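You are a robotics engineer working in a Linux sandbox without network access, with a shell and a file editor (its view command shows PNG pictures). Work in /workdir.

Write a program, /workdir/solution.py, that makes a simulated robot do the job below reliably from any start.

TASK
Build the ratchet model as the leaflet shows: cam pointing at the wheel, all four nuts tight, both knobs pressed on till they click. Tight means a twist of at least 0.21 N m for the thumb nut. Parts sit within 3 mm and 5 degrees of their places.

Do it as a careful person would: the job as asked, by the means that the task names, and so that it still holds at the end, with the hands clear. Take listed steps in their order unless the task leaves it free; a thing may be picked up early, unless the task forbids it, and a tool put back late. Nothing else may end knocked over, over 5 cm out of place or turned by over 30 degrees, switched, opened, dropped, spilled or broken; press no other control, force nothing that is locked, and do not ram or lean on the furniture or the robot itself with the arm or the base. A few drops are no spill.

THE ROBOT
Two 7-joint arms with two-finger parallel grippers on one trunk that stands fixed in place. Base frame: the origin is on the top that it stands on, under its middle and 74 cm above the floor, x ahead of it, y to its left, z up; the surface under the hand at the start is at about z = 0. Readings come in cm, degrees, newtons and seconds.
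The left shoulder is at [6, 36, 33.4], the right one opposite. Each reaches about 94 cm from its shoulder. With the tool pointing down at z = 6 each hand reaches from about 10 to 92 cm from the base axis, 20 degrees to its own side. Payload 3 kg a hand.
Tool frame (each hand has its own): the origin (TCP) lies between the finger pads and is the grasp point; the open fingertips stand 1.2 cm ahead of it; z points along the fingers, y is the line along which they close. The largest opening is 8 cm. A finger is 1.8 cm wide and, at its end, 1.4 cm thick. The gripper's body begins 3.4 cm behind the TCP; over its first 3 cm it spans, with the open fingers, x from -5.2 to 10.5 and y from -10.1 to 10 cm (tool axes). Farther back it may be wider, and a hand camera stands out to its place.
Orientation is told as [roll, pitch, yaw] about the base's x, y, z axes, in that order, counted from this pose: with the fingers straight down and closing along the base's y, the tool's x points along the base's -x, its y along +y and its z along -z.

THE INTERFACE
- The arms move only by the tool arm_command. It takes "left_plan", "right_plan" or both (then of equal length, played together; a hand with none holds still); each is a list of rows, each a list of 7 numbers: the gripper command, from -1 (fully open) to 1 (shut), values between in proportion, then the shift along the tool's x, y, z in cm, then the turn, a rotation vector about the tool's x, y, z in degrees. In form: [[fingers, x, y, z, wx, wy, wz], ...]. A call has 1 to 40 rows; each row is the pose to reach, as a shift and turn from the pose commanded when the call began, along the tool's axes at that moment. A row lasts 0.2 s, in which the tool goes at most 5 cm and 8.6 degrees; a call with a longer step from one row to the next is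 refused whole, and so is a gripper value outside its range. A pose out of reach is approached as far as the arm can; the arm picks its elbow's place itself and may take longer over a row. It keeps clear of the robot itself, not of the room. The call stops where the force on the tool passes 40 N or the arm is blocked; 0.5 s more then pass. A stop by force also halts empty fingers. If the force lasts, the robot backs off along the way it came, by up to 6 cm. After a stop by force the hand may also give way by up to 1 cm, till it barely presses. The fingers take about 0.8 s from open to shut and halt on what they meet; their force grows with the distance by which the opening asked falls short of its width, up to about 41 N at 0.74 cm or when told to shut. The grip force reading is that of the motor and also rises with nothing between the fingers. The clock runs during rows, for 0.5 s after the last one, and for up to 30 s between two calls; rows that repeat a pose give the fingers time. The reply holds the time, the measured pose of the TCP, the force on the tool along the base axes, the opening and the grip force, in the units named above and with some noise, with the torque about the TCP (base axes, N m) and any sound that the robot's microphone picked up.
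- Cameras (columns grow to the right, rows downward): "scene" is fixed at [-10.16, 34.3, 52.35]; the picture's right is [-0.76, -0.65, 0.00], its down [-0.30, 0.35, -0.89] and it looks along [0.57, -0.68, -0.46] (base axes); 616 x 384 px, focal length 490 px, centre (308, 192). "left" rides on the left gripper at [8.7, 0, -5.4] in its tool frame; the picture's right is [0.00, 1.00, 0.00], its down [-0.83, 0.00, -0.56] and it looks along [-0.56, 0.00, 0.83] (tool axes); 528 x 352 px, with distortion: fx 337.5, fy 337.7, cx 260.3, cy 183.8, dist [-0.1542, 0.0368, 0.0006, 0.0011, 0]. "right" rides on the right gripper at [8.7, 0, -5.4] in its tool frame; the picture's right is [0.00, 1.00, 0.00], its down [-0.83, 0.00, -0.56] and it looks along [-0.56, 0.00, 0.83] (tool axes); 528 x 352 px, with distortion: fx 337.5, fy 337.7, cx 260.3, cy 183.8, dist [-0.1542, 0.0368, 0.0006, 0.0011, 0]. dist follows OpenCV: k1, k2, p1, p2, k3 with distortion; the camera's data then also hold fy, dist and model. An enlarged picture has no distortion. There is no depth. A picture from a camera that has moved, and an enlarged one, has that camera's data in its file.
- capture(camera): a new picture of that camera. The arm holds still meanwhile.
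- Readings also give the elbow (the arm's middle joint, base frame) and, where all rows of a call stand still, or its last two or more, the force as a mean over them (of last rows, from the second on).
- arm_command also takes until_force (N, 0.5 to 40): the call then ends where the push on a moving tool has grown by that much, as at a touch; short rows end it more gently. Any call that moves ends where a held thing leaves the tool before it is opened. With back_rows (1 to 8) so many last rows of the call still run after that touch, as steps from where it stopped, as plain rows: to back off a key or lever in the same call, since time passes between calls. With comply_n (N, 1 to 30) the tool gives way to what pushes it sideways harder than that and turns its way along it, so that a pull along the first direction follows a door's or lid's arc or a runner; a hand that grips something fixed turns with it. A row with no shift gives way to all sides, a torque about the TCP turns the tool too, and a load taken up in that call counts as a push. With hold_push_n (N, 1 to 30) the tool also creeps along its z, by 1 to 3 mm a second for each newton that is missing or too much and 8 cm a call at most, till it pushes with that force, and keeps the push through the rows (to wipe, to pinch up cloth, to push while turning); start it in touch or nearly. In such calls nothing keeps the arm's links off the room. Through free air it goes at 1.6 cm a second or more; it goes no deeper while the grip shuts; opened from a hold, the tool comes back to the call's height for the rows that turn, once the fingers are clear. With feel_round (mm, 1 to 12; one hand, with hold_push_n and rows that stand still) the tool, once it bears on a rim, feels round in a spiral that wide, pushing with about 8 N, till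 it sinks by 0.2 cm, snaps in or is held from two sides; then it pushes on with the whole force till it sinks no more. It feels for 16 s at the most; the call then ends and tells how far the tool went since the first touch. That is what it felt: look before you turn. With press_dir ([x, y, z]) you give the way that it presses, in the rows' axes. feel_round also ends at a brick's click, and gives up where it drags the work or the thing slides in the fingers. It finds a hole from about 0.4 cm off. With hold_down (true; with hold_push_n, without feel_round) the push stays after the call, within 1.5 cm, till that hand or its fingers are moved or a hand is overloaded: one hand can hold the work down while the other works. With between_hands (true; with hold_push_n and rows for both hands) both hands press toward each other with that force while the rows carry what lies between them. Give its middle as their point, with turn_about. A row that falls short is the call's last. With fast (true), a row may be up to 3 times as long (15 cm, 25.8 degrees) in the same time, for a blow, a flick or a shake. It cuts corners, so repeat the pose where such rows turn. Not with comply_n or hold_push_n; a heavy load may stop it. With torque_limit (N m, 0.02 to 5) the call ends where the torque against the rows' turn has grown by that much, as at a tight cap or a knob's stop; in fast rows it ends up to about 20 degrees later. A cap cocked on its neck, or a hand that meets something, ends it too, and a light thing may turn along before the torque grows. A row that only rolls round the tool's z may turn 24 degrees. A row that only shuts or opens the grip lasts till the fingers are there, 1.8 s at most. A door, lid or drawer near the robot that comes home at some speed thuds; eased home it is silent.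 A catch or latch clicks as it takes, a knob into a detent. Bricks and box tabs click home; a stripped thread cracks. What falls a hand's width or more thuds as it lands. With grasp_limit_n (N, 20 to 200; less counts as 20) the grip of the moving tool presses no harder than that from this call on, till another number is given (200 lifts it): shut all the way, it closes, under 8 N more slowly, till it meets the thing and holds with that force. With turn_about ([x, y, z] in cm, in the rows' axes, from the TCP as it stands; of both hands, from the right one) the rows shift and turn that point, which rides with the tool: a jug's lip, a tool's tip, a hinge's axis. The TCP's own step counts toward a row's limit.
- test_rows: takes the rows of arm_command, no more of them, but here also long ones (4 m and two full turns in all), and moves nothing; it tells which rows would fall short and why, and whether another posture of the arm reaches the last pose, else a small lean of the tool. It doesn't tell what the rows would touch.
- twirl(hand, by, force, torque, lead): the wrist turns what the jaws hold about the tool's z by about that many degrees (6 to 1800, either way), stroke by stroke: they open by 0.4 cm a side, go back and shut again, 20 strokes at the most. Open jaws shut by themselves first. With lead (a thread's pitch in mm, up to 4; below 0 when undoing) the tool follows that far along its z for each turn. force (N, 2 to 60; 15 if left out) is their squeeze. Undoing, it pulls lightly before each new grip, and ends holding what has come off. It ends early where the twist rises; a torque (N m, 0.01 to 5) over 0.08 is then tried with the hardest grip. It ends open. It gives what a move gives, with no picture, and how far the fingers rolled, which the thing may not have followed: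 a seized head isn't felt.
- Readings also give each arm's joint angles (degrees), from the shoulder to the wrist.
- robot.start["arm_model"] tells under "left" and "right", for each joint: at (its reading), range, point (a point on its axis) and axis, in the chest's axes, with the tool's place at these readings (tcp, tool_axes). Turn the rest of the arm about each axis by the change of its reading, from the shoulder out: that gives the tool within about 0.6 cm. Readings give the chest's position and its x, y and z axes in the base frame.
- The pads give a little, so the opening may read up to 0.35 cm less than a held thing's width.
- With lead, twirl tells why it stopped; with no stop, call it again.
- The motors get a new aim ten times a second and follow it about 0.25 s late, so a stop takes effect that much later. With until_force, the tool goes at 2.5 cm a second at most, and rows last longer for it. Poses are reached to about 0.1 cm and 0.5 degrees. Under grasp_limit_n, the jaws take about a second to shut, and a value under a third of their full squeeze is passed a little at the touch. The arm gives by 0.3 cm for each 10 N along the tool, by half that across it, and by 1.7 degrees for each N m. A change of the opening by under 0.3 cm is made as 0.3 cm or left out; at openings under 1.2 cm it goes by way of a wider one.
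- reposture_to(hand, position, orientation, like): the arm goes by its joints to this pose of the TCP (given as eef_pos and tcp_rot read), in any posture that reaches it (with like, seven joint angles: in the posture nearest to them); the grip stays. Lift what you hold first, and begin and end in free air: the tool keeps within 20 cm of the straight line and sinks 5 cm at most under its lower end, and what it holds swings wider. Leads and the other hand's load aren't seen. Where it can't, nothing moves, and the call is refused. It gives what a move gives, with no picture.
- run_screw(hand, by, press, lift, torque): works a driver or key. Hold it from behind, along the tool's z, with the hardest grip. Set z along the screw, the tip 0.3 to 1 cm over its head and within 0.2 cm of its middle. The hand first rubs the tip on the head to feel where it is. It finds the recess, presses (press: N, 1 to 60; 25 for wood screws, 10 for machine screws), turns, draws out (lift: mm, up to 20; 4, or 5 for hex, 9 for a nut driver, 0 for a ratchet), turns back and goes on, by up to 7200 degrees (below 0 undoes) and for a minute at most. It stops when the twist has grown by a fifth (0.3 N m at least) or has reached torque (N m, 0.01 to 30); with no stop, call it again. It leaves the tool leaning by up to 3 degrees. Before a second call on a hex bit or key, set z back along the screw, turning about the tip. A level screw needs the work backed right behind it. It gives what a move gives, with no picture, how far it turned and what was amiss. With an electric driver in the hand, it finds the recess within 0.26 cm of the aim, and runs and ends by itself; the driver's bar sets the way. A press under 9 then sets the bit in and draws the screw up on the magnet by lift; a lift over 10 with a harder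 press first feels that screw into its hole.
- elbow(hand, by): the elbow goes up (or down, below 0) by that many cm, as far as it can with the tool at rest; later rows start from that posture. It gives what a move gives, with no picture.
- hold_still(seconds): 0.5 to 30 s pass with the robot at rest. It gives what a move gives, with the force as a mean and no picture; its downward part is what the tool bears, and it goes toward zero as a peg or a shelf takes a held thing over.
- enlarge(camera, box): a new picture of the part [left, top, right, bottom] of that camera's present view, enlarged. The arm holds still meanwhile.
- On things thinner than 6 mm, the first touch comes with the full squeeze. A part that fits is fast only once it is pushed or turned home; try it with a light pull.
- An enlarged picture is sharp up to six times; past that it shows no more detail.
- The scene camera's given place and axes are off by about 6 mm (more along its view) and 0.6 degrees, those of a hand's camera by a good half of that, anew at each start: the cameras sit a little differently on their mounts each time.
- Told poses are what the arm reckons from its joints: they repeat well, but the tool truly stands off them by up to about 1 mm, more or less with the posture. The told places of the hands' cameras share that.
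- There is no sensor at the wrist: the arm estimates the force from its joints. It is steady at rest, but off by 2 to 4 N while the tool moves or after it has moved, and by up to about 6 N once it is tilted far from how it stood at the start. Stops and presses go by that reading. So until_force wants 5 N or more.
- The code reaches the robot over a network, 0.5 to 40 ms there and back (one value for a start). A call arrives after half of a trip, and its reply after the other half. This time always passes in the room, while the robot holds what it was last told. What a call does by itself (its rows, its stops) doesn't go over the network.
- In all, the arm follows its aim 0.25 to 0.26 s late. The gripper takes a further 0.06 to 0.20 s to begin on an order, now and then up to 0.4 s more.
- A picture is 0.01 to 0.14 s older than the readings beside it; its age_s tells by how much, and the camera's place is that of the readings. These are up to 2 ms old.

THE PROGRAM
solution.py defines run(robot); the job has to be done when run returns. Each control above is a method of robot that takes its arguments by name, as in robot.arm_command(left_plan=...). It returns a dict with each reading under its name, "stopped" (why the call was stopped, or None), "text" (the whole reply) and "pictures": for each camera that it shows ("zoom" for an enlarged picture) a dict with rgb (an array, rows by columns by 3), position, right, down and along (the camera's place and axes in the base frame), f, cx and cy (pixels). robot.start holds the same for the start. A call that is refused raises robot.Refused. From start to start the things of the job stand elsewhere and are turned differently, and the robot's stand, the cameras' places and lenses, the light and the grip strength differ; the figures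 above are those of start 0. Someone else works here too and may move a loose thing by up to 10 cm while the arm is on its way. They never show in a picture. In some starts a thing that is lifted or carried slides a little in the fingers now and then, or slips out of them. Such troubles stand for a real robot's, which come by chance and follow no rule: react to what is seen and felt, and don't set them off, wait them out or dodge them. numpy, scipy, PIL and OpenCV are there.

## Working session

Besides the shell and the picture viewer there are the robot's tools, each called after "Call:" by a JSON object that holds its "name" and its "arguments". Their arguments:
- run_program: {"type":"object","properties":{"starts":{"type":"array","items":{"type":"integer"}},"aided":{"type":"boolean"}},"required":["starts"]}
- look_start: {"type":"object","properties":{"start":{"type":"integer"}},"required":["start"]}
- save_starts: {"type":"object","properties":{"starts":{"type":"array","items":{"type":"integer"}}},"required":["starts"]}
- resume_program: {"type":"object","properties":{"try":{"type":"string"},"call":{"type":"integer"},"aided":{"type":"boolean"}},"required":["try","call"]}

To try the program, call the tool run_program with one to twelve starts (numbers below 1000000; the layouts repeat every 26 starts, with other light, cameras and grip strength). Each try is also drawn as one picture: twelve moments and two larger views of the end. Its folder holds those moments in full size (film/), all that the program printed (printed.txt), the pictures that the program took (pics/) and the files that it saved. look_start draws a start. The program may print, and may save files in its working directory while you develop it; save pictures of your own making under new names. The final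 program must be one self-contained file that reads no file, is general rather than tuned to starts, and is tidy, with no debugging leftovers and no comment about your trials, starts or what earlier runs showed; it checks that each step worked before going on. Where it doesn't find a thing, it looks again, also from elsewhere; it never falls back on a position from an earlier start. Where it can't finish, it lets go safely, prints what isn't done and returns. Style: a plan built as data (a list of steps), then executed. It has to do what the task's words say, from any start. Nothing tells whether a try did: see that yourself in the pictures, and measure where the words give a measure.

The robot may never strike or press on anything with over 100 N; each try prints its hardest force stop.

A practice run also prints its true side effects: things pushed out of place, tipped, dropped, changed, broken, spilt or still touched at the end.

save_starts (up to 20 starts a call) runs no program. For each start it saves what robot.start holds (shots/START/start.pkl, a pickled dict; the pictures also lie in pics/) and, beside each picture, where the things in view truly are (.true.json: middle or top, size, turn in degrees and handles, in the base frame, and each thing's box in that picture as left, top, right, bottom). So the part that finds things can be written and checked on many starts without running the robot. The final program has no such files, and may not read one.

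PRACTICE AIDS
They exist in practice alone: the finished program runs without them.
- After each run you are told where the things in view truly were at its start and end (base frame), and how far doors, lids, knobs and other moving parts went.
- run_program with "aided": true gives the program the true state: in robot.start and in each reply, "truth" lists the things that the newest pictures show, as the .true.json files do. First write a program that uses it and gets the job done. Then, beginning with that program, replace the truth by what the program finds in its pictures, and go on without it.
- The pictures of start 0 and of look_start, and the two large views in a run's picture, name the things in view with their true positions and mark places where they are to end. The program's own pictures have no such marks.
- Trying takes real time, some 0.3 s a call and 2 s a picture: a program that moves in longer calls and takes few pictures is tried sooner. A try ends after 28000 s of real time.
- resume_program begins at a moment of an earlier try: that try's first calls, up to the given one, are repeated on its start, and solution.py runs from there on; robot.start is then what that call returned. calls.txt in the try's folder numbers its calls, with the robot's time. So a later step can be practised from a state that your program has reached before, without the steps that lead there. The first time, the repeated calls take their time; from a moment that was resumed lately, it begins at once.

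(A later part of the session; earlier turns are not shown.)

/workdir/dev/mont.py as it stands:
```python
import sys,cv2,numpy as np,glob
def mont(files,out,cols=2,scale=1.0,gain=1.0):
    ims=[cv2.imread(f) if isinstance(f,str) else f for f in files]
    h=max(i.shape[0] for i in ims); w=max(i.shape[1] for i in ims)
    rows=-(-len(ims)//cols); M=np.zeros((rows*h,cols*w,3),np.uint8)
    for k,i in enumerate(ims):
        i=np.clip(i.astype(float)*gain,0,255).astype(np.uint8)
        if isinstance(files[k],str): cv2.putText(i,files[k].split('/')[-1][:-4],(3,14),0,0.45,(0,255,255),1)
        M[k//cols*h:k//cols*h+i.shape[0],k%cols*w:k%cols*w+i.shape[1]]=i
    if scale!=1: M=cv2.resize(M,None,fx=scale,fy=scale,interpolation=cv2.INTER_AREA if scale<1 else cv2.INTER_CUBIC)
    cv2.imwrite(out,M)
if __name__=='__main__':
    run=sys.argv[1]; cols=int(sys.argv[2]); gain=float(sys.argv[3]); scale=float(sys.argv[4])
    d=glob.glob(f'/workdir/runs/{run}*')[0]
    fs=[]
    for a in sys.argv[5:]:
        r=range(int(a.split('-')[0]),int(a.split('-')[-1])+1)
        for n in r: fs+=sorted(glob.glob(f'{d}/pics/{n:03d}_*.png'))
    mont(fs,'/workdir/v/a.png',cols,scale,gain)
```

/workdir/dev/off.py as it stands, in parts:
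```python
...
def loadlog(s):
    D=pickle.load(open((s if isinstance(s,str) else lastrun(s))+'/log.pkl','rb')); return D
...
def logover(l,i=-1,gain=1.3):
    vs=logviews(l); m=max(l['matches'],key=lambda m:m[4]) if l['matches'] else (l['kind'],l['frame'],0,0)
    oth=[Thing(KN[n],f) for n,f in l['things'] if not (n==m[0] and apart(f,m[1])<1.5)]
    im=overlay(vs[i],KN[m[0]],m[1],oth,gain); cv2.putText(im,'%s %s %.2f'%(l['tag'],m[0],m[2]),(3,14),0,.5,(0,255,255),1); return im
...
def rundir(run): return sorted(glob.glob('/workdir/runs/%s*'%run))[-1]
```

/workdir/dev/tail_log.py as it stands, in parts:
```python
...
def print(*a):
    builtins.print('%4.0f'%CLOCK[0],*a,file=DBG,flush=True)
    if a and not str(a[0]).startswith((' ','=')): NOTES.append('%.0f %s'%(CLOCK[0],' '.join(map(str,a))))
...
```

Call:
{"name": "run_program", "arguments": {"starts": [7,22,4], "aided": true}}

```text
start 7: the program ran to its end; ended at 1312 s after 1031 calls; force stops 0; side effects: none; picture: runs/050_start7/film.png
truly, at the start (base frame, cm): ratchet model base middle [30.5, -10.0, 3.7], turned -91.0 degrees; wide bronze bush middle [20.0, -26.0, 0.5], turned 1.0 degrees; toothed ratchet wheel middle [18.9, 9.6, 2.5], turned -116.0 degrees; green model pawl middle [32.1, -34.5, 1.1], turned -17.0 degrees; red model pawl middle [49.4, -37.2, 1.1], turned -95.0 degrees; yellow selector cam middle [27.6, 26.4, 2.9], turned -44.0 degrees; black spring block middle [17.6, -3.6, 1.1], turned -136.0 degrees; black spring block middle [11.6, -15.3, 1.1], turned 71.0 degrees; cover spacer middle [39.8, -40.1, 1.9], turned -46.0 degrees; cover spacer middle [42.2, -20.1, 1.9], turned -131.0 degrees; cover spacer middle [43.3, -9.1, 1.9], turned -157.0 degrees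; cover spacer middle [26.8, -25.6, 1.9], turned -16.0 degrees; clear model cover middle [43.0, 14.5, 1.2], turned -94.0 degrees; thumb nut middle [43.9, -30.0, 0.8], turned -27.0 degrees; thumb nut middle [24.8, -34.6, 0.8], turned -146.0 degrees; thumb nut middle [36.3, -27.6, 0.8], turned 66.0 degrees
truly, at the end (base frame, cm): ratchet model base middle [30.3, -10.1, 3.7], turned -93.0 degrees; toothed ratchet wheel middle [30.5, -6.3, 5.1], turned -59.0 degrees; green model pawl middle [33.2, -12.8, 2.7], turned -93.0 degrees; red model pawl middle [27.2, -12.6, 2.7], turned -92.0 degrees; yellow selector cam middle [30.2, -12.5, 4.5], turned -89.0 degrees; black spring block middle [35.0, -12.1, 2.7], turned -92.0 degrees; black spring block middle [25.5, -11.7, 2.7], turned 88.0 degrees; cover spacer middle [36.8, -1.4, 3.5], turned -63.0 degrees; cover spacer middle [35.9, -19.4, 3.5], turned 157.0 degrees; cover spacer middle [24.8, -0.9, 3.5], turned 22.0 degrees; clear model cover middle [30.4, -10.2, 6.5], turned -93.0 degrees; thumb nut middle [24.8, -0.8, 6.6], turned 142.0 degrees; thumb nut middle [23.9, -18.8, 6.6], turned 15.0 degrees; thumb nut middle [35.9, -19.4, 6.6], turned 30.0 degrees; thumb nut middle [36.8, -1.4, 6.6], turned -67.0 degrees; big purple knob middle [30.5, -6.3, 7.7], turned 157.0 degrees
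1247 put the purple knob on its shaft: the purple knob is not where it was | 1312 DONE | 1312 real 958s

start 22: the program ran to its end; ended at 194 s after 219 calls; force stops 0; side effects: none; picture: runs/050_start22/film.png
truly, at the start (base frame, cm): ratchet model base middle [34.9, -12.0, 3.7], turned -93.0 degrees; wide bronze bush middle [12.2, -5.7, 0.5], turned -155.0 degrees; toothed ratchet wheel middle [13.2, 18.7, 2.5], turned -144.0 degrees; green model pawl middle [44.8, -44.7, 1.1], turned -78.0 degrees; red model pawl middle [23.8, -27.7, 1.1], turned 21.0 degrees; yellow selector cam middle [26.2, 16.4, 2.9], turned 168.0 degrees; black spring block middle [15.4, -16.0, 1.1], turned -122.0 degrees; black spring block middle [22.0, -13.5, 1.1], turned -25.0 degrees; cover spacer middle [49.7, -46.8, 1.9], turned 180.0 degrees; cover spacer middle [57.1, -41.3, 1.9], turned 3.0 degrees; cover spacer middle [38.3, -28.2, 1.9], turned -49.0 degrees; cover spacer middle [44.2, -37.4, 1.9], turned 9.0 degrees; clear model cover middle [43.8, 14.2, 1.2], turned -90.0 degrees; thumb nut middle [31.8, -32.4, 0.8], turned -101.0 degrees; thumb nut middle [44.9, -32.8, 0.8], turned -89.0 degrees; thumb nut middle [37.2, -41.0, 0.8], turned -57.0 degrees
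truly, at the end (base frame, cm): ratchet model base middle [34.9, -12.0, 3.7], turned -93.0 degrees; wide bronze bush middle [12.2, -5.7, 0.5], turned -155.0 degrees; toothed ratchet wheel middle [13.2, 18.7, 2.5], turned -144.0 degrees; green model pawl middle [44.8, -44.7, 1.1], turned -78.0 degrees; red model pawl middle [23.8, -27.7, 1.1], turned 21.0 degrees; yellow selector cam middle [26.2, 16.4, 2.9], turned 168.0 degrees; black spring block middle [15.4, -16.0, 1.1], turned -122.0 degrees; black spring block middle [22.0, -13.5, 1.1], turned -25.0 degrees; cover spacer middle [49.7, -46.8, 1.9], turned 180.0 degrees; cover spacer middle [57.1, -41.3, 1.9], turned 3.0 degrees; cover spacer middle [38.3, -28.2, 1.9], turned -49.0 degrees; cover spacer middle [44.2, -37.4, 1.9], turned 9.0 degrees; clear model cover middle [43.8, 14.2, 1.2], turned -90.0 degrees; thumb nut middle [31.8, -32.4, 0.8], turned -101.0 degrees; thumb nut middle [44.9, -32.8, 0.8], turned -89.0 degrees; thumb nut middle [37.2, -41.0, 0.8], turned -57.0 degrees
60 find the parts: the base is not where it was | 87 find the parts: the base is not where it was | 114 find the parts: the base is not where it was | 140 find the parts: the base is not where it was | 167 find the parts: the base is not where it was | 194 find the parts: the base is not where it was | 194 GAVE UP 0 | 194 real 108s

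start 4: the program ran to its end; ended at 1672 s after 1392 calls; force stops 4, the hardest at 40 N; side effects: rm grip is still touched; picture: runs/050_start4/film.png
truly, at the start (base frame, cm): ratchet model base middle [32.5, -52.0, 3.7], turned -90.0 degrees; wide bronze bush middle [20.2, -50.5, 0.5], turned -37.0 degrees; toothed ratchet wheel middle [26.4, -29.3, 2.5], turned -162.0 degrees; green model pawl middle [14.0, -56.1, 1.1], turned -18.0 degrees; red model pawl middle [17.2, -67.0, 1.1], turned -139.0 degrees; yellow selector cam middle [24.9, -17.5, 2.9], turned 125.0 degrees; black spring block middle [30.6, -78.5, 1.1], turned 15.0 degrees; black spring block middle [16.1, -74.2, 1.1], turned -32.0 degrees; cover spacer middle [36.7, -65.3, 1.9], turned -30.0 degrees; cover spacer middle [17.3, -80.8, 1.9], turned -102.0 degrees; cover spacer middle [46.3, -65.7, 1.9], turned -147.0 degrees; cover spacer middle [25.3, -69.6, 1.9], turned -145.0 degrees; clear model cover middle [42.0, -23.5, 1.2], turned -89.0 degrees; thumb nut middle [39.6, -70.8, 0.8], turned -134.0 degrees; thumb nut middle [52.4, -76.5, 0.8], turned -79.0 degrees; thumb nut middle [46.6, -70.8, 0.8], turned 132.0 degrees
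truly, at the end (base frame, cm): ratchet model base middle [33.2, -52.8, 3.7], turned -87.0 degrees; clear model cover middle [33.3, -52.9, 6.5], turned -87.0 degrees; big purple knob middle [48.8, -42.7, 1.6], turned -88.0 degrees; model leaflet middle [62.4, -52.0, 13.3], turned -90.0 degrees
426 put the spacer on stud 3: the spacer is not in its place | 536 put the cover on the spacers: the cover does not go onto its post | 658 make room for the nuts: the base is not where it was | 692 make room for the nuts: the base is not where it was | 1551 put the purple knob on its shaft: the purple knob is not where it was | 1574 put the purple knob on its shaft: the purple knob is not where it was | 1600 put the purple knob on its shaft: the purple knob is not where it was | 1622 put the purple knob on its shaft: the purple knob is not where it was | 1647 put the purple knob on its shaft: the purple knob is not where it was | 1672 put the purple knob on its shaft: the purple knob is not where it was | 1672 GAVE UP 26 | 1672 real 1212s
```

```bash
cd /workdir; grep -v "identify\| base base\|hover\|   width" runs/050_start7/dbg.txt | cut -c1-170 | sed -n '1,75p'
```

```text
  67    41 calibrate base [ 30.35 -10.06   0.06 -91.2 ] d [-0.1  -0.18  0.    0.13] 1.00/1.00 T [30.5, -10.0, 3.7] -91.0 t0
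  69 == step 1 make room for the works
  70 == step 2 put the bush on the main post
  70   take bush right lean 12 lift 10.5 cost 56/20 
  86    43 grasp bush [ 19.95 -25.96   0.    -5.34] d [-0.01  0.07  0.   -6.23] 0.97/1.00 T [20.0, -26.0, 0.5] 1.0 t0
 100    44 hold bush [ 30.42  -6.25  10.49 118.58] d [-0.03  0.01 -0.02 -0.01] 0.77/0.72 T [30.5, -6.3, 10.9] 118.0 t0
 103    46 hold bush [ 30.35  -6.25   5.2  119.09] d [-0.    0.   -0.   -0.01] 0.68/0.73 T [30.5, -6.3, 5.7] 119.0 t0
 107    down -0.08 [-1.1 -1.   1.4]
 112    49 placed bush [ 30.44  -6.23   1.6  117.79] d [ 0.    0.01 -0.1  -1.06] 0.93/0.63 T [30.6, -6.2, 2.1] 118.0 t0
 112    placed [ 0.   -0.01 -0.1  -1.06]
 113 == step 3 put the wheel on the bush
 113   take wheel right lean 0 lift 10.5 cost 17/8 
 125    51 grasp wheel [18.7   9.64 -0.01  3.09] d [-0.01  0.05 -0.01  1.81] 0.74/0.82 T [18.9, 9.6, 2.5] -116.0 t0
 133    52 hold wheel [30.46 -6.2  10.55 58.65] d [ 0.05  0.06  0.03 -0.03] 0.74/0.70 T [30.5, -6.3, 13.0] -58.0 t0
 136    54 hold wheel [30.48 -6.25  5.2  59.15] d [ 0.01  0.01  0.01 -0.  ] 0.74/0.70 T [30.6, -6.4, 7.6] -58.0 t0
 140    down 0.05 [ 0.3 -0.4 -0.8]
 145    57 placed wheel [30.43 -6.25  2.71 57.96] d [-0.01 -0.04  0.01 -0.92] 0.75/1.00 T [30.5, -6.3, 5.1] -58.0 t0
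 145    placed [-0.04 -0.01  0.01 -0.92]
 146 == step 4 put the green pawl on its pin
 146   take green pawl right lean 0 lift 4.5 cost 41/16 
 159    59 grasp green pawl [ 34.16 -35.     0.01 -15.63] d [-0.04 -0.   -0.   -0.23] 0.99/0.67 T [32.1, -34.5, 1.1] -17.0 t0
 170    60 hold green pawl [ 33.37 -14.8   10.5  -91.65] d [ 0.06  0.08 -0.02 -0.34] 1.00/0.41 T [33.5, -12.7, 11.6] -92.0 t0
 173    62 hold green pawl [ 33.23 -14.96   4.57 -91.53] d [-0.    0.   -0.   -0.48] 1.00/0.41 T [33.4, -12.9, 5.7] -92.0 t0
 178    down -0.12 [0.3 1.4 2. ]
 182    65 placed green pawl [ 33.23 -14.9    1.63 -90.05] d [-0.01  0.   -0.06  1.14] 0.96/0.86 T [33.4, -12.7, 2.7] -91.0 t0
 182    placed [-0.   -0.01 -0.06  1.14]
 183 == step 5 put the red pawl on its pin
 183   take red pawl right lean 0 lift 10.5 cost 12/31 
 194    67 grasp red pawl [ 49.18 -39.17  -0.03 -96.29] d [ 0.03  0.09 -0.04 -0.48] 0.98/0.67 T [49.4, -37.2, 1.1] -95.0 t0
 208    68 hold red pawl [ 27.28 -14.65  10.49 -89.94] d [ 0.05  0.13 -0.02  1.05] 1.00/0.41 T [27.3, -12.6, 11.5] -90.0 t0
 212    70 hold red pawl [ 27.29 -14.7    4.51 -91.17] d [ 0.    0.02 -0.02  0.27] 1.00/0.42 T [27.4, -12.7, 5.6] -91.0 t0
 216    down -0.09 [-1.7  1.4  1.4]
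 220    73 placed red pawl [ 27.29 -14.71   1.63 -91.9 ] d [ 0.    0.01 -0.08 -0.7 ] 0.99/0.86 T [27.4, -12.6, 2.7] -91.0 t0
 220    placed [-0.01  0.   -0.08 -0.7 ]
 221 == step 6 put the cam between the pawls, pointing at the wheel
 221   take cam right lean -22 lift 10.5 cost 21/47 
 235    75 grasp cam [ 27.8   25.93   0.1  -43.93] d [-0.04 -0.06  0.08 -0.23] 0.97/0.78 T [27.6, 26.4, 2.9] -44.0 t0
 246    76 hold cam [ 30.34 -13.08  10.47 -91.43] d [ 0.03 -0.09  0.   -0.2 ] 0.97/0.72 T [30.5, -12.5, 13.2] -91.0 t0
 250    78 hold cam [ 30.24 -13.09   4.59 -91.52] d [-0.03 -0.02  0.02 -0.36] 0.96/0.72 T [30.4, -12.5, 7.4] -91.0 t0
 254    down 0.04 [-0.8 -0.5 -0.3]
 258    81 placed cam [ 30.39 -13.04   1.67 -90.79] d [0.03 0.03 0.01 0.35] 0.99/0.94 T [30.4, -12.5, 4.5] -91.0 t0
 258    placed [-0.03  0.03  0.01  0.35]
 260 == step 7 put the spring block beside the green pawl
 260   take spring block right lean 12 lift 10.5 cost 22/26 
 272    83 grasp spring block [  17.82   -3.91    0.11 -137.17] d [ 0.04 -0.01  0.05 -1.08] 0.99/1.00 T [17.6, -3.6, 1.1] -136.0 t0
 280    84 hold spring block [ 35.55 -11.93  10.45 -91.36] d [-0.04  0.07 -0.05  0.11] 0.92/0.78 T [35.2, -12.0, 11.5] -91.0 t0
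 284    86 hold spring block [ 35.55 -11.97   3.99 -91.21] d [-0.    0.   -0.    0.16] 0.92/0.78 T [35.3, -12.0, 5.1] -91.0 t0
 286    down 1.36 [-0.9  0.5 -0.9]
 288    down -0.01 [0.7 0.2 1.8]
 292    89 placed spring block [ 35.52 -11.97   1.73 -91.34] d [-0.02 -0.01  0.04 -0.1 ] 0.99/1.00 T [35.2, -12.0, 2.7] -91.0 t0
 292    placed [ 0.01 -0.02  0.04 -0.1 ]
 294 == step 8 put the spring block beside the red pawl
 294   take spring block right lean 0 lift 4.5 cost 46/34 
 303    91 grasp spring block [ 11.13 -15.31   0.07  71.53] d [-0.04 -0.01  0.03 -0.38] 0.99/1.00 T [11.6, -15.3, 1.1] 71.0 t0
 310    92 hold spring block [ 25.12 -11.72  10.47  89.01] d [ 0.   -0.01  0.    0.16] 0.95/0.78 T [25.6, -11.7, 11.5] 89.0 t0
 314    94 hold spring block [ 25.08 -11.75   3.97  88.78] d [ 0.   -0.   -0.   -0.13] 0.95/0.78 T [25.6, -11.7, 5.0] 88.0 t0
 318    down -0.03 [0.3 1.5 2.8]
 322    97 placed spring block [ 25.14 -11.77   1.66  88.96] d [ 0.01 -0.02 -0.01  0.18] 0.98/1.00 T [25.6, -11.7, 2.7] 89.0 t0
 322    placed [-0.02 -0.01 -0.01  0.18]
 323 == step 9 make room for the spacers
 324 == step 10 put the spacer on stud 1
 324   take spacer right lean 0 lift 10.5 cost 17/19 
 338    99 grasp spacer [ 42.07 -19.91   0.07   5.74] d [ 0.03  0.07  0.06 11.16] 0.81/0.74 T [42.2, -20.1, 1.9] -131.0 t0
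 346    100 hold spacer [ 36.29 -19.28  10.54 -76.36] d [ 0.12 -0.11  0.06 -0.04] 1.00/0.42 T [36.2, -19.2, 12.3] 158.0 t0
 348    102 hold spacer [ 36.23 -19.24   8.06 -75.96] d [-0.01  0.02 -0.01  0.1 ] 1.00/0.44 T [36.2, -19.2, 9.8] 158.0 t0
 354    down 0.07 [-2.1  0.3  1. ]
 359    105 placed spacer [ 36.21 -19.22   1.81 -68.67] d [ 0.03 -0.02  0.09  7.55] 0.94/0.61 T [36.2, -19.2, 3.5] 158.0 t0
 359    placed [0.02 0.02 0.09 7.55]
 360 == step 11 put the spacer on stud 2
 360   take spacer right lean 0 lift 4.5 cost 30/30 
 372    107 grasp spacer [ 26.65 -25.53   0.06  23.9 ] d [-0.14  0.04  0.06 25.69] 0.77/0.76 T [26.8, -25.6, 1.9] -16.0 t0
 381    108 hold spacer [ 24.12 -18.96  10.51  58.9 ] d [-0.05 -0.01 -0.01 -0.01] 0.98/0.42 T [24.2, -18.9, 12.2] 45.0 t0
 383    110 hold spacer [ 24.2  -18.81   8.17  58.87] d [ 0.01  0.01 -0.01  0.47] 0.98/0.42 T [24.3, -18.8, 9.9] 44.0 t0
 389    down -0.01 [0.1 0.9 1.1]
 393    113 placed spacer [ 24.21 -18.88   1.76  62.87] d [-0.01 -0.06 -0.01  4.08] 0.94/0.56 T [24.2, -18.9, 3.5] 44.0 t0
```

View /workdir/runs/050_start7/film.png

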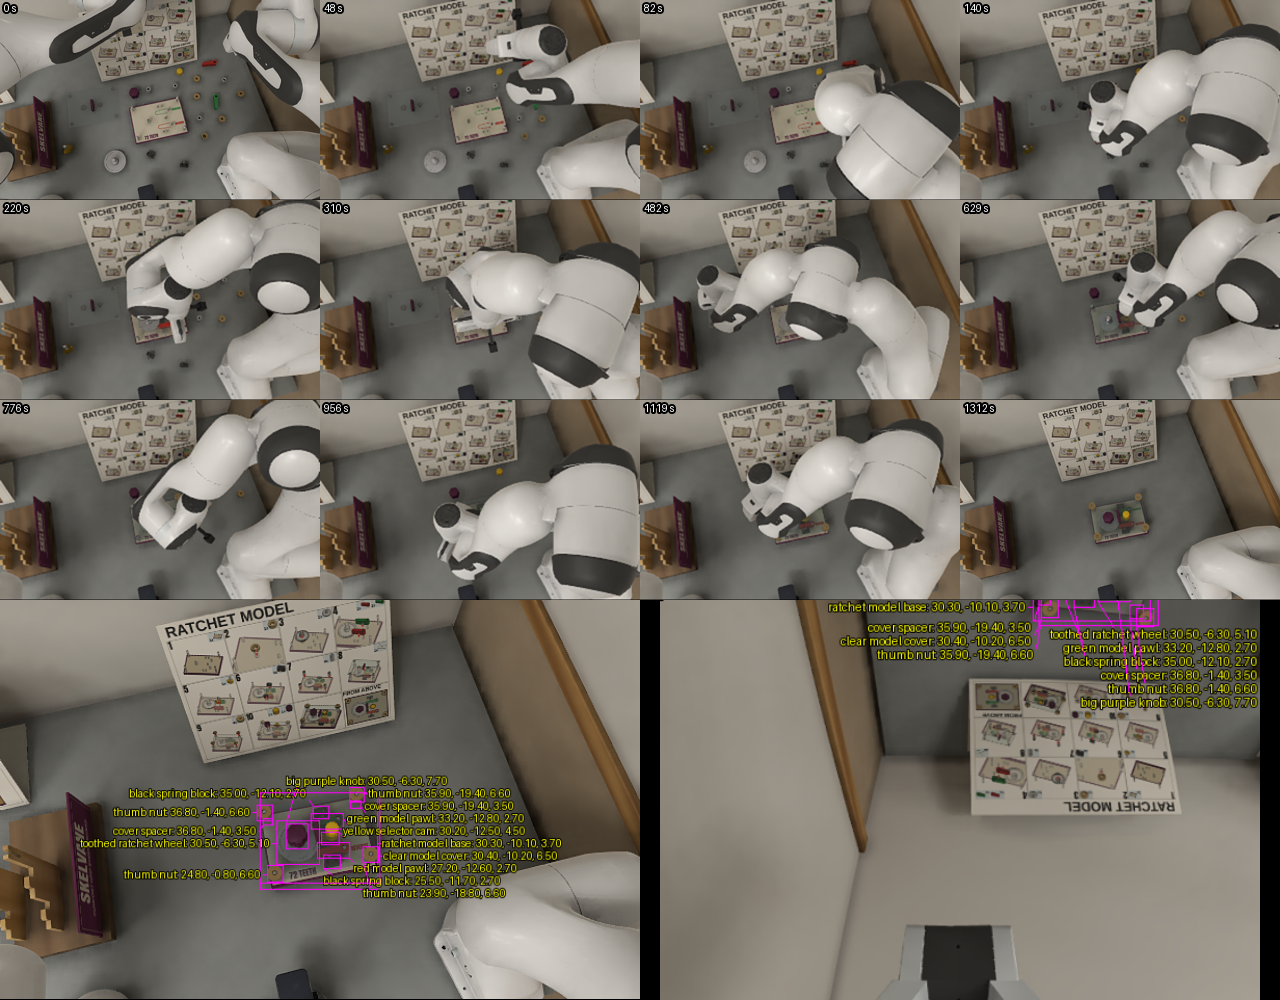

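```bash
cd /workdir; grep -v "identify\| base base\|hover\|   width\|hold \|grasp " runs/050_start7/dbg.txt | cut -c1-170 | awk '/step 14/,0' | awk '!/stroke/ || NR<22' | cut -c1-150; python3 - <<'E'
import pickle
D=pickle.load(open('/workdir/runs/050_start7/log.pkl','rb')); last=None
for l in D['log']:
    y={t['name'].split()[-1]:t['yaw'] for t in l['truth'] if t['name'].split()[-1] in('cam','base')}
    if len(y)==2 and l['clock']>255 and (y!=last): print(round(l['clock']),l['tag'],l['kind'],y,end='; '); last=y
E
```

```text
 472 == step 14 put the cover on the spacers
 472   take cover right lean 0 lift 10.5 cost 18/21 
 495    down 1.57 [-1.5 -1.6  3.7]
 496    down 1.05 [-2.8  0.3 -1.2]
 498    down 0.02 [-3.2 -0.2  1.9]
 502    137 placed cover [ 30.35 -10.08   5.56 -91.3 ] d [-0.01 -0.05  0.1  -0.14] 0.80/0.65 T [30.6, -10.1, 6.6] -92.0 t0
 502    placed [ 0.05 -0.01  0.1  -0.14]
 504 == step 15 make room for the nuts
 505 == step 16 put the thumb nut on stud 1
 505   take thumb nut right lean 0 lift 10.5 cost 16/16 
 527    down 0.42 [-0.8  0.9  2. ]
 528    down -0.11 [-0.6  1.6  1.3]
 532    145 placed thumb nut [ 36.08 -19.3    6.75  -9.81] d [0.   0.   0.04 6.64] 0.81/1.00 T [36.1, -19.3, 7.4] 50.0 t0
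 532    placed [0.   0.   0.04 6.64]
 534 == step 17 tighten nut 1
 561    stroke 304/305 z 8.23 [-4.   2.  10.6] [  47.    2.  -17. -166.    3.  168.  154.] 0.07
 571    stroke 305/305 z 8.07 [-2.6  1.7  5.1] [  39.    2.   -9. -166.    1.  168.  157.] -0.12
 582    stroke 303/305 z 7.92 [-1.3  1.1  5.8] [  33.    3.   -4. -166.    0.  168.  156.] 0.01
 592    stroke 301/305 z 7.84 [-0.9  1.5  5.9] [  31.    3.   -2. -166.    0.  168.  156.] -0.06
 602    stroke 298/305 z 7.70 [-9.1  2.3  5.6] [  30.    3.   -1. -166.   -0.  168.  155.] 0.02
 613    stroke 297/305 z 7.60 [-7.5  2.5  6.9] [  30.    4.   -0. -166.    1.  169.  154.] 0.06
 640    twists -26 idle 0.07 [-0.12  0.09  0.01 -0.06  0.1  -0.07 -0.08  0.2  -0.03  0.19  0.28  0.3 ] [-0.5 -3.8  2.6]
 645    148 placed thumb nut [ 35.97 -19.32   6.01 -29.07] d [ -0.    -0.     0.01 -12.22] 0.76/1.00 T [36.0, -19.3, 6.6] 30.0 t0
 645    nut home [-0.   -0.    0.01]
 647 == step 18 put the thumb nut on stud 2
 647   take thumb nut right lean 0 lift 4.5 cost 38/34 
 675    down -0.01 [-0.2  3.2 -2.5]
 679    156 placed thumb nut [  24.02  -18.87    6.72 -154.95] d [ 0.04 -0.01 -0.04 -3.07] 0.98/1.00 T [24.1, -18.9, 7.4] 61.0 t0
 679    placed [-0.03  0.03 -0.04 -3.07]
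 680 == step 19 tighten nut 2
 740    STOP stopped in row 6 (right hand): the torque grew by the amount asked; the commanded pose is now the measured one
 749    STOP stopped in row 11 (right hand): the torque grew by the amount asked; the commanded pose is now the measured on
 803    STOP stopped in row 6 (right hand): the torque grew by the amount asked; the commanded pose is now the measured one
 818    twists -99 idle 0.03 [0.17 0.44 0.49 0.13 0.11 0.16 0.14 0.14 0.33 0.35 0.25 0.06] [-2.8  3.3  0.1]
 823    159 placed thumb nut [  23.89  -18.85    5.97 -153.04] d [ 0.    0.   -0.03 -0.86] 0.94/1.00 T [23.9, -18.9, 6.6] 14.0 t0
 823    nut home [-0.   -0.   -0.03]
 824 == step 20 put the thumb nut on stud 3
 824   take thumb nut right lean 0 lift 10.5 cost 16/24 
 856    down 0.42 [-0.2  0.1  0.5]
 857    down -0.03 [-3.2 -1.1  6.2]
 861    167 placed thumb nut [  24.55   -0.9     6.69 -170.25] d [ 0.01 -0.01 -0.05 -3.13] 0.97/1.00 T [24.7, -0.9, 7.4] 161.0 t0
 861    placed [-0.01  0.01 -0.05 -3.13]
 862 == step 21 tighten nut 3
 937    STOP stopped in row 4 (right hand): the torque grew by the amount asked; the commanded pose is now the measured one
 956    STOP stopped in row 10 (right hand): the torque grew by the amount asked; the commanded pose is now the measured on
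 974    STOP stopped in row 4 (right hand): the torque grew by the amount asked; the commanded pose is now the measured one
 980    STOP stopped in row 5 (right hand): the torque grew by the amount asked; the commanded pose is now the measured one
 994    twists -88 idle 0.04 [0.18 0.26 0.55 0.43 0.22 0.27 0.13 0.11 0.1  0.3  0.13 0.2 ] [0.4 1.7 3.1]
 999    170 placed thumb nut [  24.6    -0.9     5.93 -171.08] d [-0.    0.02 -0.09 -4.09] 0.82/1.00 T [24.6, -0.9, 6.6] 142.0 t0
 999    nut home [-0.   -0.02 -0.09]
1000 == step 22 put the thumb nut on stud 4
1000   take thumb nut right lean 0 lift 10.5 cost 40/13 
1036    down 0.40 [0.7 1.9 0.7]
1037    down -0.04 [-0.5  1.6  3. ]
1041    178 placed thumb nut [ 36.5   -1.32   6.66 -46.69] d [-0.02 -0.   -0.07  0.36] 0.99/1.00 T [24.7, -0.9, 6.6] 142.0 t0
1041    placed [-0.02 -0.02 -0.07  0.36]
1042 == step 23 tighten nut 4
1125    STOP stopped in row 8 (right hand): the torque grew by the amount asked; the commanded pose is now the measured one
1144    STOP stopped in row 13 (right hand): the torque grew by the amount asked; the commanded pose is now the measured on
1152    STOP stopped in row 3 (right hand): the torque grew by the amount asked; the commanded pose is now the measured one
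1157    STOP stopped in row 3 (right hand): the torque grew by the amount asked; the commanded pose is now the measured one
1163    STOP stopped in row 3 (right hand): the torque grew by the amount asked; the commanded pose is now the measured one
1170    STOP stopped in row 7 (right hand): the torque grew by the amount asked; the commanded pose is now the measured one
1186    twists 16 idle 0.09 [ 0.22  0.3   0.23  0.07 -0.13  0.37  0.06  0.05  0.09  0.18  0.37  0.28] [ 0.9  1.7 -2.6]
1191    181 placed thumb nut [ 36.66  -1.41   5.98 -36.91] d [-0.01 -0.   -0.02 10.55] 0.77/1.00 T [24.8, -0.8, 6.6] 142.0 t0
1191    nut home [-0.01 -0.01 -0.02]
1192 == step 24 put the yellow knob on its shaft
1192   take yellow knob right lean 0 lift 10.5 cost 10/15 
1216    down 0.82 [-1.3  0.9  0.2]
1217    down -0.14 [0.2 2.7 2.7]
1221    189 placed yellow knob [ 30.15 -13.06   6.16  70.76] d [ 0.05  0.06 -0.18 -1.96] 0.89/1.00 
1221    placed [ 0.08 -0.02 -0.18 -1.96]
1222 == step 25 press the yellow knob on
1233    SOUND : snap
1233    pressed True [0.  1.1 2.6] [ 0.05  0.07 -0.23]
1237 == step 26 put the purple knob on its shaft
1237   take purple knob right lean 0 lift 10.5 cost 10/5 
1247 put the purple knob on its shaft: the purple knob is not where it was
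1256   take purple knob right lean 0 lift 10.5 cost 10/9 
1286    down 0.01 [-0.6  1.1  2.8]
1290    203 placed purple knob [  30.36   -6.38    6.16 -139.21] d [-0.04 -0.07 -0.2  -1.93] 0.73/1.00 
1290    placed [ 0.07  0.03 -0.2  -1.93]
1291 == step 27 press the purple knob on
1303    SOUND : snap
1303    pressed True [-1.9  3.2  3.3] [ 0.09  0.08 -0.2 ]
1306 == step 28 take the hands clear
1312 DONE
1312 real 958s
258 base base {'base': -91.0, 'cam': -91.0}; 532 base base {'base': -92.0, 'cam': -91.0}; 823 base base {'base': -93.0, 'cam': -92.0}; 861 base base {'base': -92.0, 'cam': -92.0}; 999 base base {'base': -92.0, 'cam': -91.0}; 1191 base base {'base': -93.0, 'cam': -91.0}; 1221 base base {'base': -93.0, 'cam': -89.0}; 
```

```bash
cd /workdir; grep "identify base\|calibrate" runs/050_start22/dbg.txt | cut -c1-170 | head -5; grep -v "identify\| base base\|hover\|   width\|hold \|grasp \|   placed\|stroke" runs/050_start4/dbg.txt | cut -c1-160 | awk '/step 12/,/step 16/'; grep "purple" runs/050_start4/dbg.txt | cut -c1-160 | head -12;  grep STOP runs/050_start4/dbg.txt | grep -v torque | cut -c1-150
```

```text
  12    0 identify base [ 34.96 -13.62   0.22 -93.42] d [ -0.03   0.4    0.22 176.58] 0.58/0.69 T [34.9, -12.0, 3.7] -93.0 t0
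  60    38 calibrate base [ 34.81 -13.67   0.22 -93.28] d [-0.16 -0.05  0.    0.14] 0.53/1.00 T [34.9, -12.0, 3.7] -93.0 t0
  87    39 calibrate base [ 34.79 -13.62   0.22 -93.41] d [-0.17  0.01  0.    0.01] 0.53/0.95 T [34.9, -12.0, 3.7] -93.0 t0
 114    40 calibrate base [ 34.8  -13.66   0.22 -93.39] d [-0.16 -0.04 -0.    0.03] 0.53/0.97 T [34.9, -12.0, 3.7] -93.0 t0
 140    41 calibrate base [ 34.82 -13.54   0.22 -93.38] d [-0.15  0.08  0.    0.04] 0.53/0.94 T [34.9, -12.0, 3.7] -93.0 t0
 390 == step 12 put the spacer on stud 3
 390   take spacer right lean 12 lift 10.5 cost 11/25 
 422    down 0.13 [ 0.8 -0.5  3.8]
 426    122 placed spacer [ 26.31 -42.94   1.31 111.53] d [-0.15 -0.   -0.2  -8.5 ] 0.40/0.61 T [26.6, -43.0, 3.5] -26.0 t0
 426 put the spacer on stud 3: the spacer is not in its place
 433    123 findbase base [ 32.45 -52.03   0.01 -90.07] d [-0.02 -0.1   0.09 -0.1 ] 0.95/0.33 T [32.5, -52.0, 3.7] -90.0 t0
 435 == step 13 put the spacer on stud 4
 435   take spacer right lean 0 lift 10.5 cost 12/18 
 464    down 0.06 [-0.3  0.2  2.5]
 468    131 placed spacer [ 38.54 -42.95   1.52 -58.67] d [0.01 0.   0.02 1.48] 0.98/0.60 T [38.5, -43.0, 3.5] -163.0 t0
 469 == step 14 put the cover on the spacers
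 469   take cover right lean 0 lift 10.5 cost 20/41 
 500    down 2.66 [0. 0. 2.]
 501    down 2.66 [ 1.5 -0.6  2.1]
 519    down 2.59 [0.2 1.  4.1]
 536    down 2.51 [ 0.3 -0.4  1.2]
 536 put the cover on the spacers: the cover does not go onto its post
 563    138 findbase base [ 32.45 -52.03   0.01 -90.01] d [-0.03 -0.05  0.14  0.07] 0.93/0.32 T [32.5, -52.0, 3.7] -90.0 t0
 567   take cover right lean 0 lift 10.5 cost 23/42 
 599    down 1.76 [-2.8 -1.   2.2]
 600    down 1.60 [-1.   0.2  1.6]
 601    down 1.71 [-2.2  0.1  4.1]
 602    down 1.61 [-0.4 -0.3  1.8]
 608    147 placed cover [ 32.47 -52.05   5.16 -90.01] d [-0.04 -0.04 -0.15  0.11] 0.80/0.79 T [32.6, -52.0, 6.6] -90.0 t0
 609 == step 15 make room for the nuts
 624    STOP stopped in row 10 (right hand): the force on the tool passed its limit at 40 N (the readings are from after th
 630    149 findbase base [ 32.7  -52.21  -0.03 -88.85] d [-0.23 -0.08 -0.03  1.27] 0.93/0.35 T [32.8, -52.2, 3.7] -89.0 t0
 630    base turned 1.0 more than thought
 642    STOP stopped in row 7 (right hand): the force on the tool passed its limit at 40 N (the readings are from after the
 648    151 findbase base [ 32.76 -52.35  -0.05 -89.07] d [ 0.01  0.03 -0.05 -0.21] 0.93/0.33 T [32.8, -52.3, 3.7] -89.0 t0
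 648    base turned -0.0 more than thought
 658 make room for the nuts: the base is not where it was
 664    153 findbase base [ 32.77 -52.35  -0.05 -89.03] d [-0.04 -0.03  0.04 -0.02] 0.93/0.33 T [32.8, -52.3, 3.7] -89.0 t0
 677    STOP stopped in row 10 (right hand): the force on the tool passed its limit at 40 N (the readings are from after th
 683    155 findbase base [ 33.14 -52.76  -0.04 -88.25] d [-0.02 -0.   -0.04  0.18] 0.93/0.33 T [33.2, -52.8, 3.7] -88.0 t0
 683    base turned 0.0 more than thought
 692 make room for the nuts: the base is not where it was
 699    157 findbase base [ 33.13 -52.77  -0.04 -88.24] d [-0.04 -0.08  0.07  0.07] 0.93/0.33 T [33.2, -52.8, 3.7] -88.0 t0
 712    STOP stopped in row 7 (right hand): the force on the tool passed its limit at 40 N (the readings are from after the
 718    159 findbase base [ 33.31 -52.95  -0.05 -88.19] d [-0.07 -0.02 -0.05  0.01] 0.94/0.33 T [33.4, -53.0, 3.7] -88.0 t0
 718    base turned 0.0 more than thought
 721 == step 16 put the thumb nut on stud 1
  19    6 identify purple knob [ 49.09 -42.05  -0.    -0.98] d [-0.12 -0.01 -0.   -0.98] 0.74/1.00 
1536 == step 26 put the purple knob on its shaft
1536   take purple knob right lean 0 lift 10.5 cost 17/26 
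1543    213 hover purple knob [ 48.78 -42.54  -0.    -0.45] d [-0.04  0.03 -0.    0.53] 0.71/1.00 
1548    214 grasp purple knob [ 48.74 -42.52   0.01  -1.66] d [-0.04  0.01  0.02 -0.68] 0.70/0.70 
1551 put the purple knob on its shaft: the purple knob is not where it was
1558    215 identify purple knob [ 48.77 -42.54  -0.    -3.69] d [-0.19  0.06 -0.   -3.69] 0.49/0.83 
1561    216 identify purple knob [ 48.9  -42.56   0.01  -0.65] d [ 0.07 -0.09  0.01 -0.65] 0.72/1.00 
1561   take purple knob right lean 0 lift 10.5 cost 18/27 
1566    217 hover purple knob [ 48.85 -42.58  -0.    -2.82] d [-0.04 -0.02 -0.01 -2.17] 0.69/1.00 
1571    218 grasp purple knob [ 48.71 -42.57   0.02  -1.36] d [-0.14  0.01  0.02 -0.7 ] 0.70/0.72 
1574 put the purple knob on its shaft: the purple knob is not where it was
 624    STOP stopped in row 10 (right hand): the force on the tool passed its limit at 40 N (the readings are from after th
 642    STOP stopped in row 7 (right hand): the force on the tool passed its limit at 40 N (the readings are from after the
 677    STOP stopped in row 10 (right hand): the force on the tool passed its limit at 40 N (the readings are from after th
 712    STOP stopped in row 7 (right hand): the force on the tool passed its limit at 40 N (the readings are from after the
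```

View /workdir/runs/050_start4/film.png

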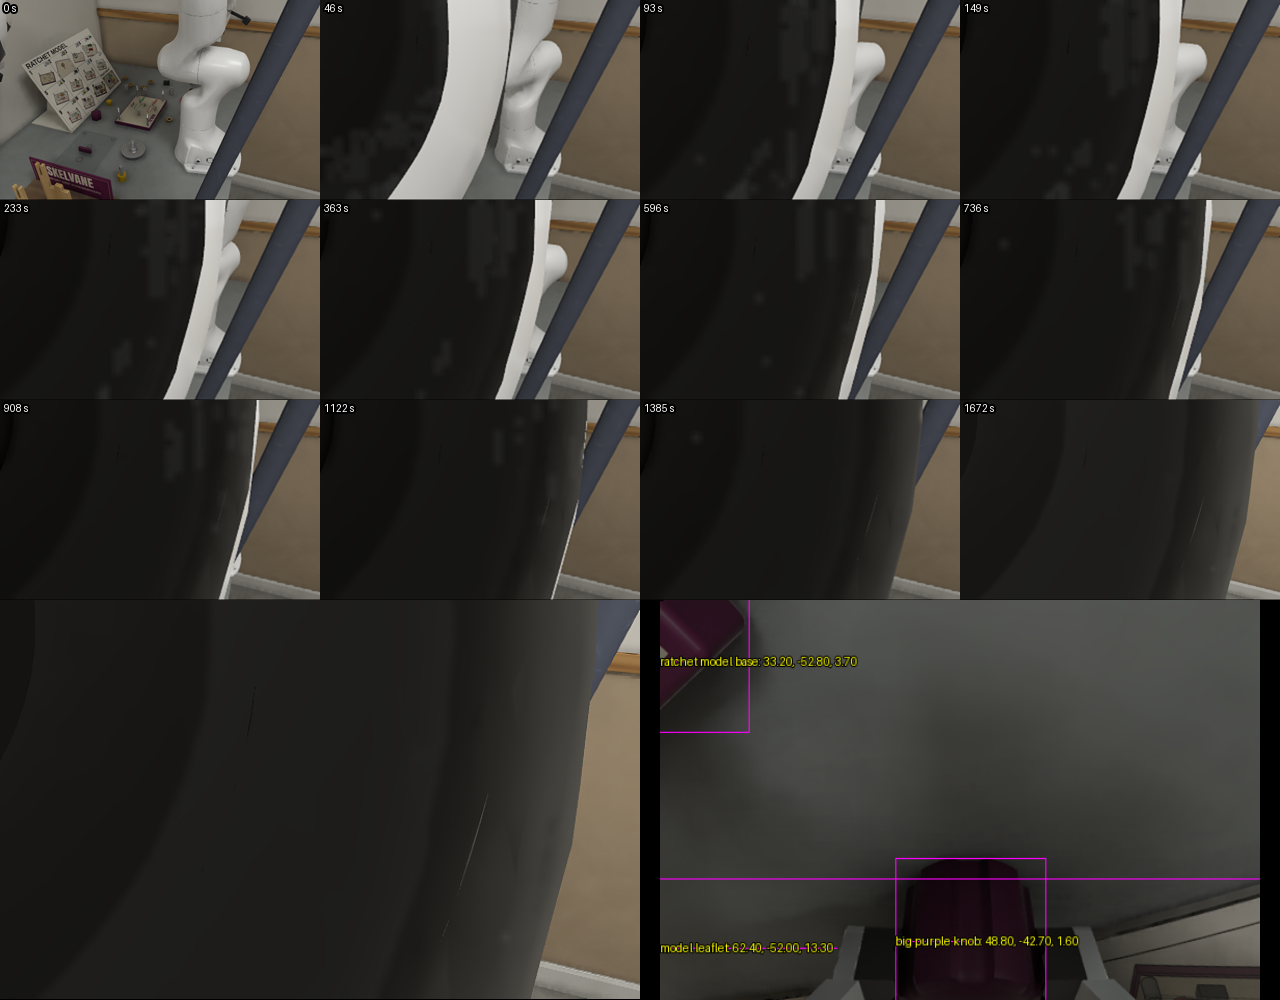

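```bash
cd /workdir; awk '/step 14/,/step 15/' runs/050_start4/dbg.txt | grep "cover\|base base" | cut -c1-150 | head -24; cd dev; python3 - <<'E'
from off import *
D=loadlog(rundir('050_start22')); ims=[logover(D['log'][0],0),logover(D['log'][38],1)]
D=loadlog(rundir('050_start4')); L=D['log']; print(L[0]['views'][0]['other'],L[-1]['views'][0]['other'])
ims+=[logover(L[i]) for i in (122,133,136,213)]
ims=[cv2.resize(i,(528,352)) for i in ims]
cv2.imwrite('/workdir/v/a.png',np.vstack([np.hstack(ims[:3]),np.hstack(ims[3:])]))
E
```

```text
 469 == step 14 put the cover on the spacers
 469   take cover right lean 0 lift 10.5 cost 20/41 
 475    132 hover cover [ 42.12 -23.56  -0.   -89.59] d [ 0.15 -0.03 -0.   -0.05] 0.83/1.00 T [42.0, -23.5, 1.2] -89.0 t0
 480    133 grasp cover [ 42.11 -23.52  -0.   -89.65] d [-0.01  0.03  0.   -0.06] 0.72/0.41 T [42.0, -23.5, 1.2] -89.0 t0
 495    134 hold cover [ 32.55 -52.    10.43 -91.58] d [ 0.09 -0.01 -0.03 -1.46] 0.35/0.39 T [32.0, -52.0, 11.3] -90.0 t2
 495    135 base base [ 32.47 -51.98  -0.14 -90.07] d [-0.03 -0.05 -0.04  0.07] 1.00/0.80 T [32.5, -52.0, 3.7] -90.0 t0
 497    136 hold cover [ 32.63 -52.07   8.15 -94.52] d [ 0.15 -0.13 -0.02 -4.4 ] 0.52/0.40 T [32.0, -51.9, 9.0] -90.0 t2
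 497    137 base base [ 32.48 -51.98  -0.13 -90.08] d [ 0.01  0.    0.01 -0.01] 1.00/0.80 T [32.5, -52.0, 3.7] -90.0 t0
 536 put the cover on the spacers: the cover does not go onto its post
 563    138 findbase base [ 32.45 -52.03   0.01 -90.01] d [-0.03 -0.05  0.14  0.07] 0.93/0.32 T [32.5, -52.0, 3.7] -90.0 t0
 567    139 identify cover [ 41.57 -23.55   0.02 -89.99] d [  -0.08   -0.01    0.02 -169.99] 0.86/0.66 T [41.7, -23.5, 1.2] -90.0 t0
 567   take cover right lean 0 lift 10.5 cost 23/42 
 576    140 hover cover [ 41.62 -23.53   0.02 -90.1 ] d [ 0.05  0.02  0.   -0.11] 0.81/1.00 T [41.7, -23.5, 1.2] -90.0 t0
 581    141 grasp cover [ 41.78 -23.56   0.01 -89.82] d [ 0.17 -0.03 -0.01  0.28] 0.70/0.41 T [41.7, -23.5, 1.2] -90.0 t0
 594    142 hold cover [ 32.4  -52.04  10.48 -91.01] d [-0.04  0.01  0.   -0.86] 0.84/0.39 T [32.5, -52.1, 11.7] -90.0 t0
 594    143 base base [ 32.52 -51.98  -0.1  -90.05] d [ 0.07  0.04 -0.12 -0.04] 1.00/0.81 T [32.5, -52.0, 3.7] -90.0 t0
 596    144 hold cover [ 32.54 -52.03   8.22 -88.98] d [-0.05 -0.02 -0.02  1.13] 0.89/0.41 T [32.7, -52.0, 9.4] -89.0 t0
 596    145 base base [ 32.52 -51.99  -0.12 -90.1 ] d [-0.   -0.01 -0.01 -0.05] 1.00/0.81 T [32.5, -52.0, 3.7] -90.0 t0
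 608    146 base base [ 32.51 -52.    -0.1  -90.13] d [-0.01 -0.02  0.02 -0.03] 0.90/0.81 T [32.5, -52.0, 3.7] -90.0 t0
 608    147 placed cover [ 32.47 -52.05   5.16 -90.01] d [-0.04 -0.04 -0.15  0.11] 0.80/0.79 T [32.6, -52.0, 6.6] -90.0 t0
[  76.7  -25.2   -1.2 -110.2   -0.6   85.2    0.4] [  74.5  -25.1    0.4 -110.1    0.1   85.2   -0.3]
```

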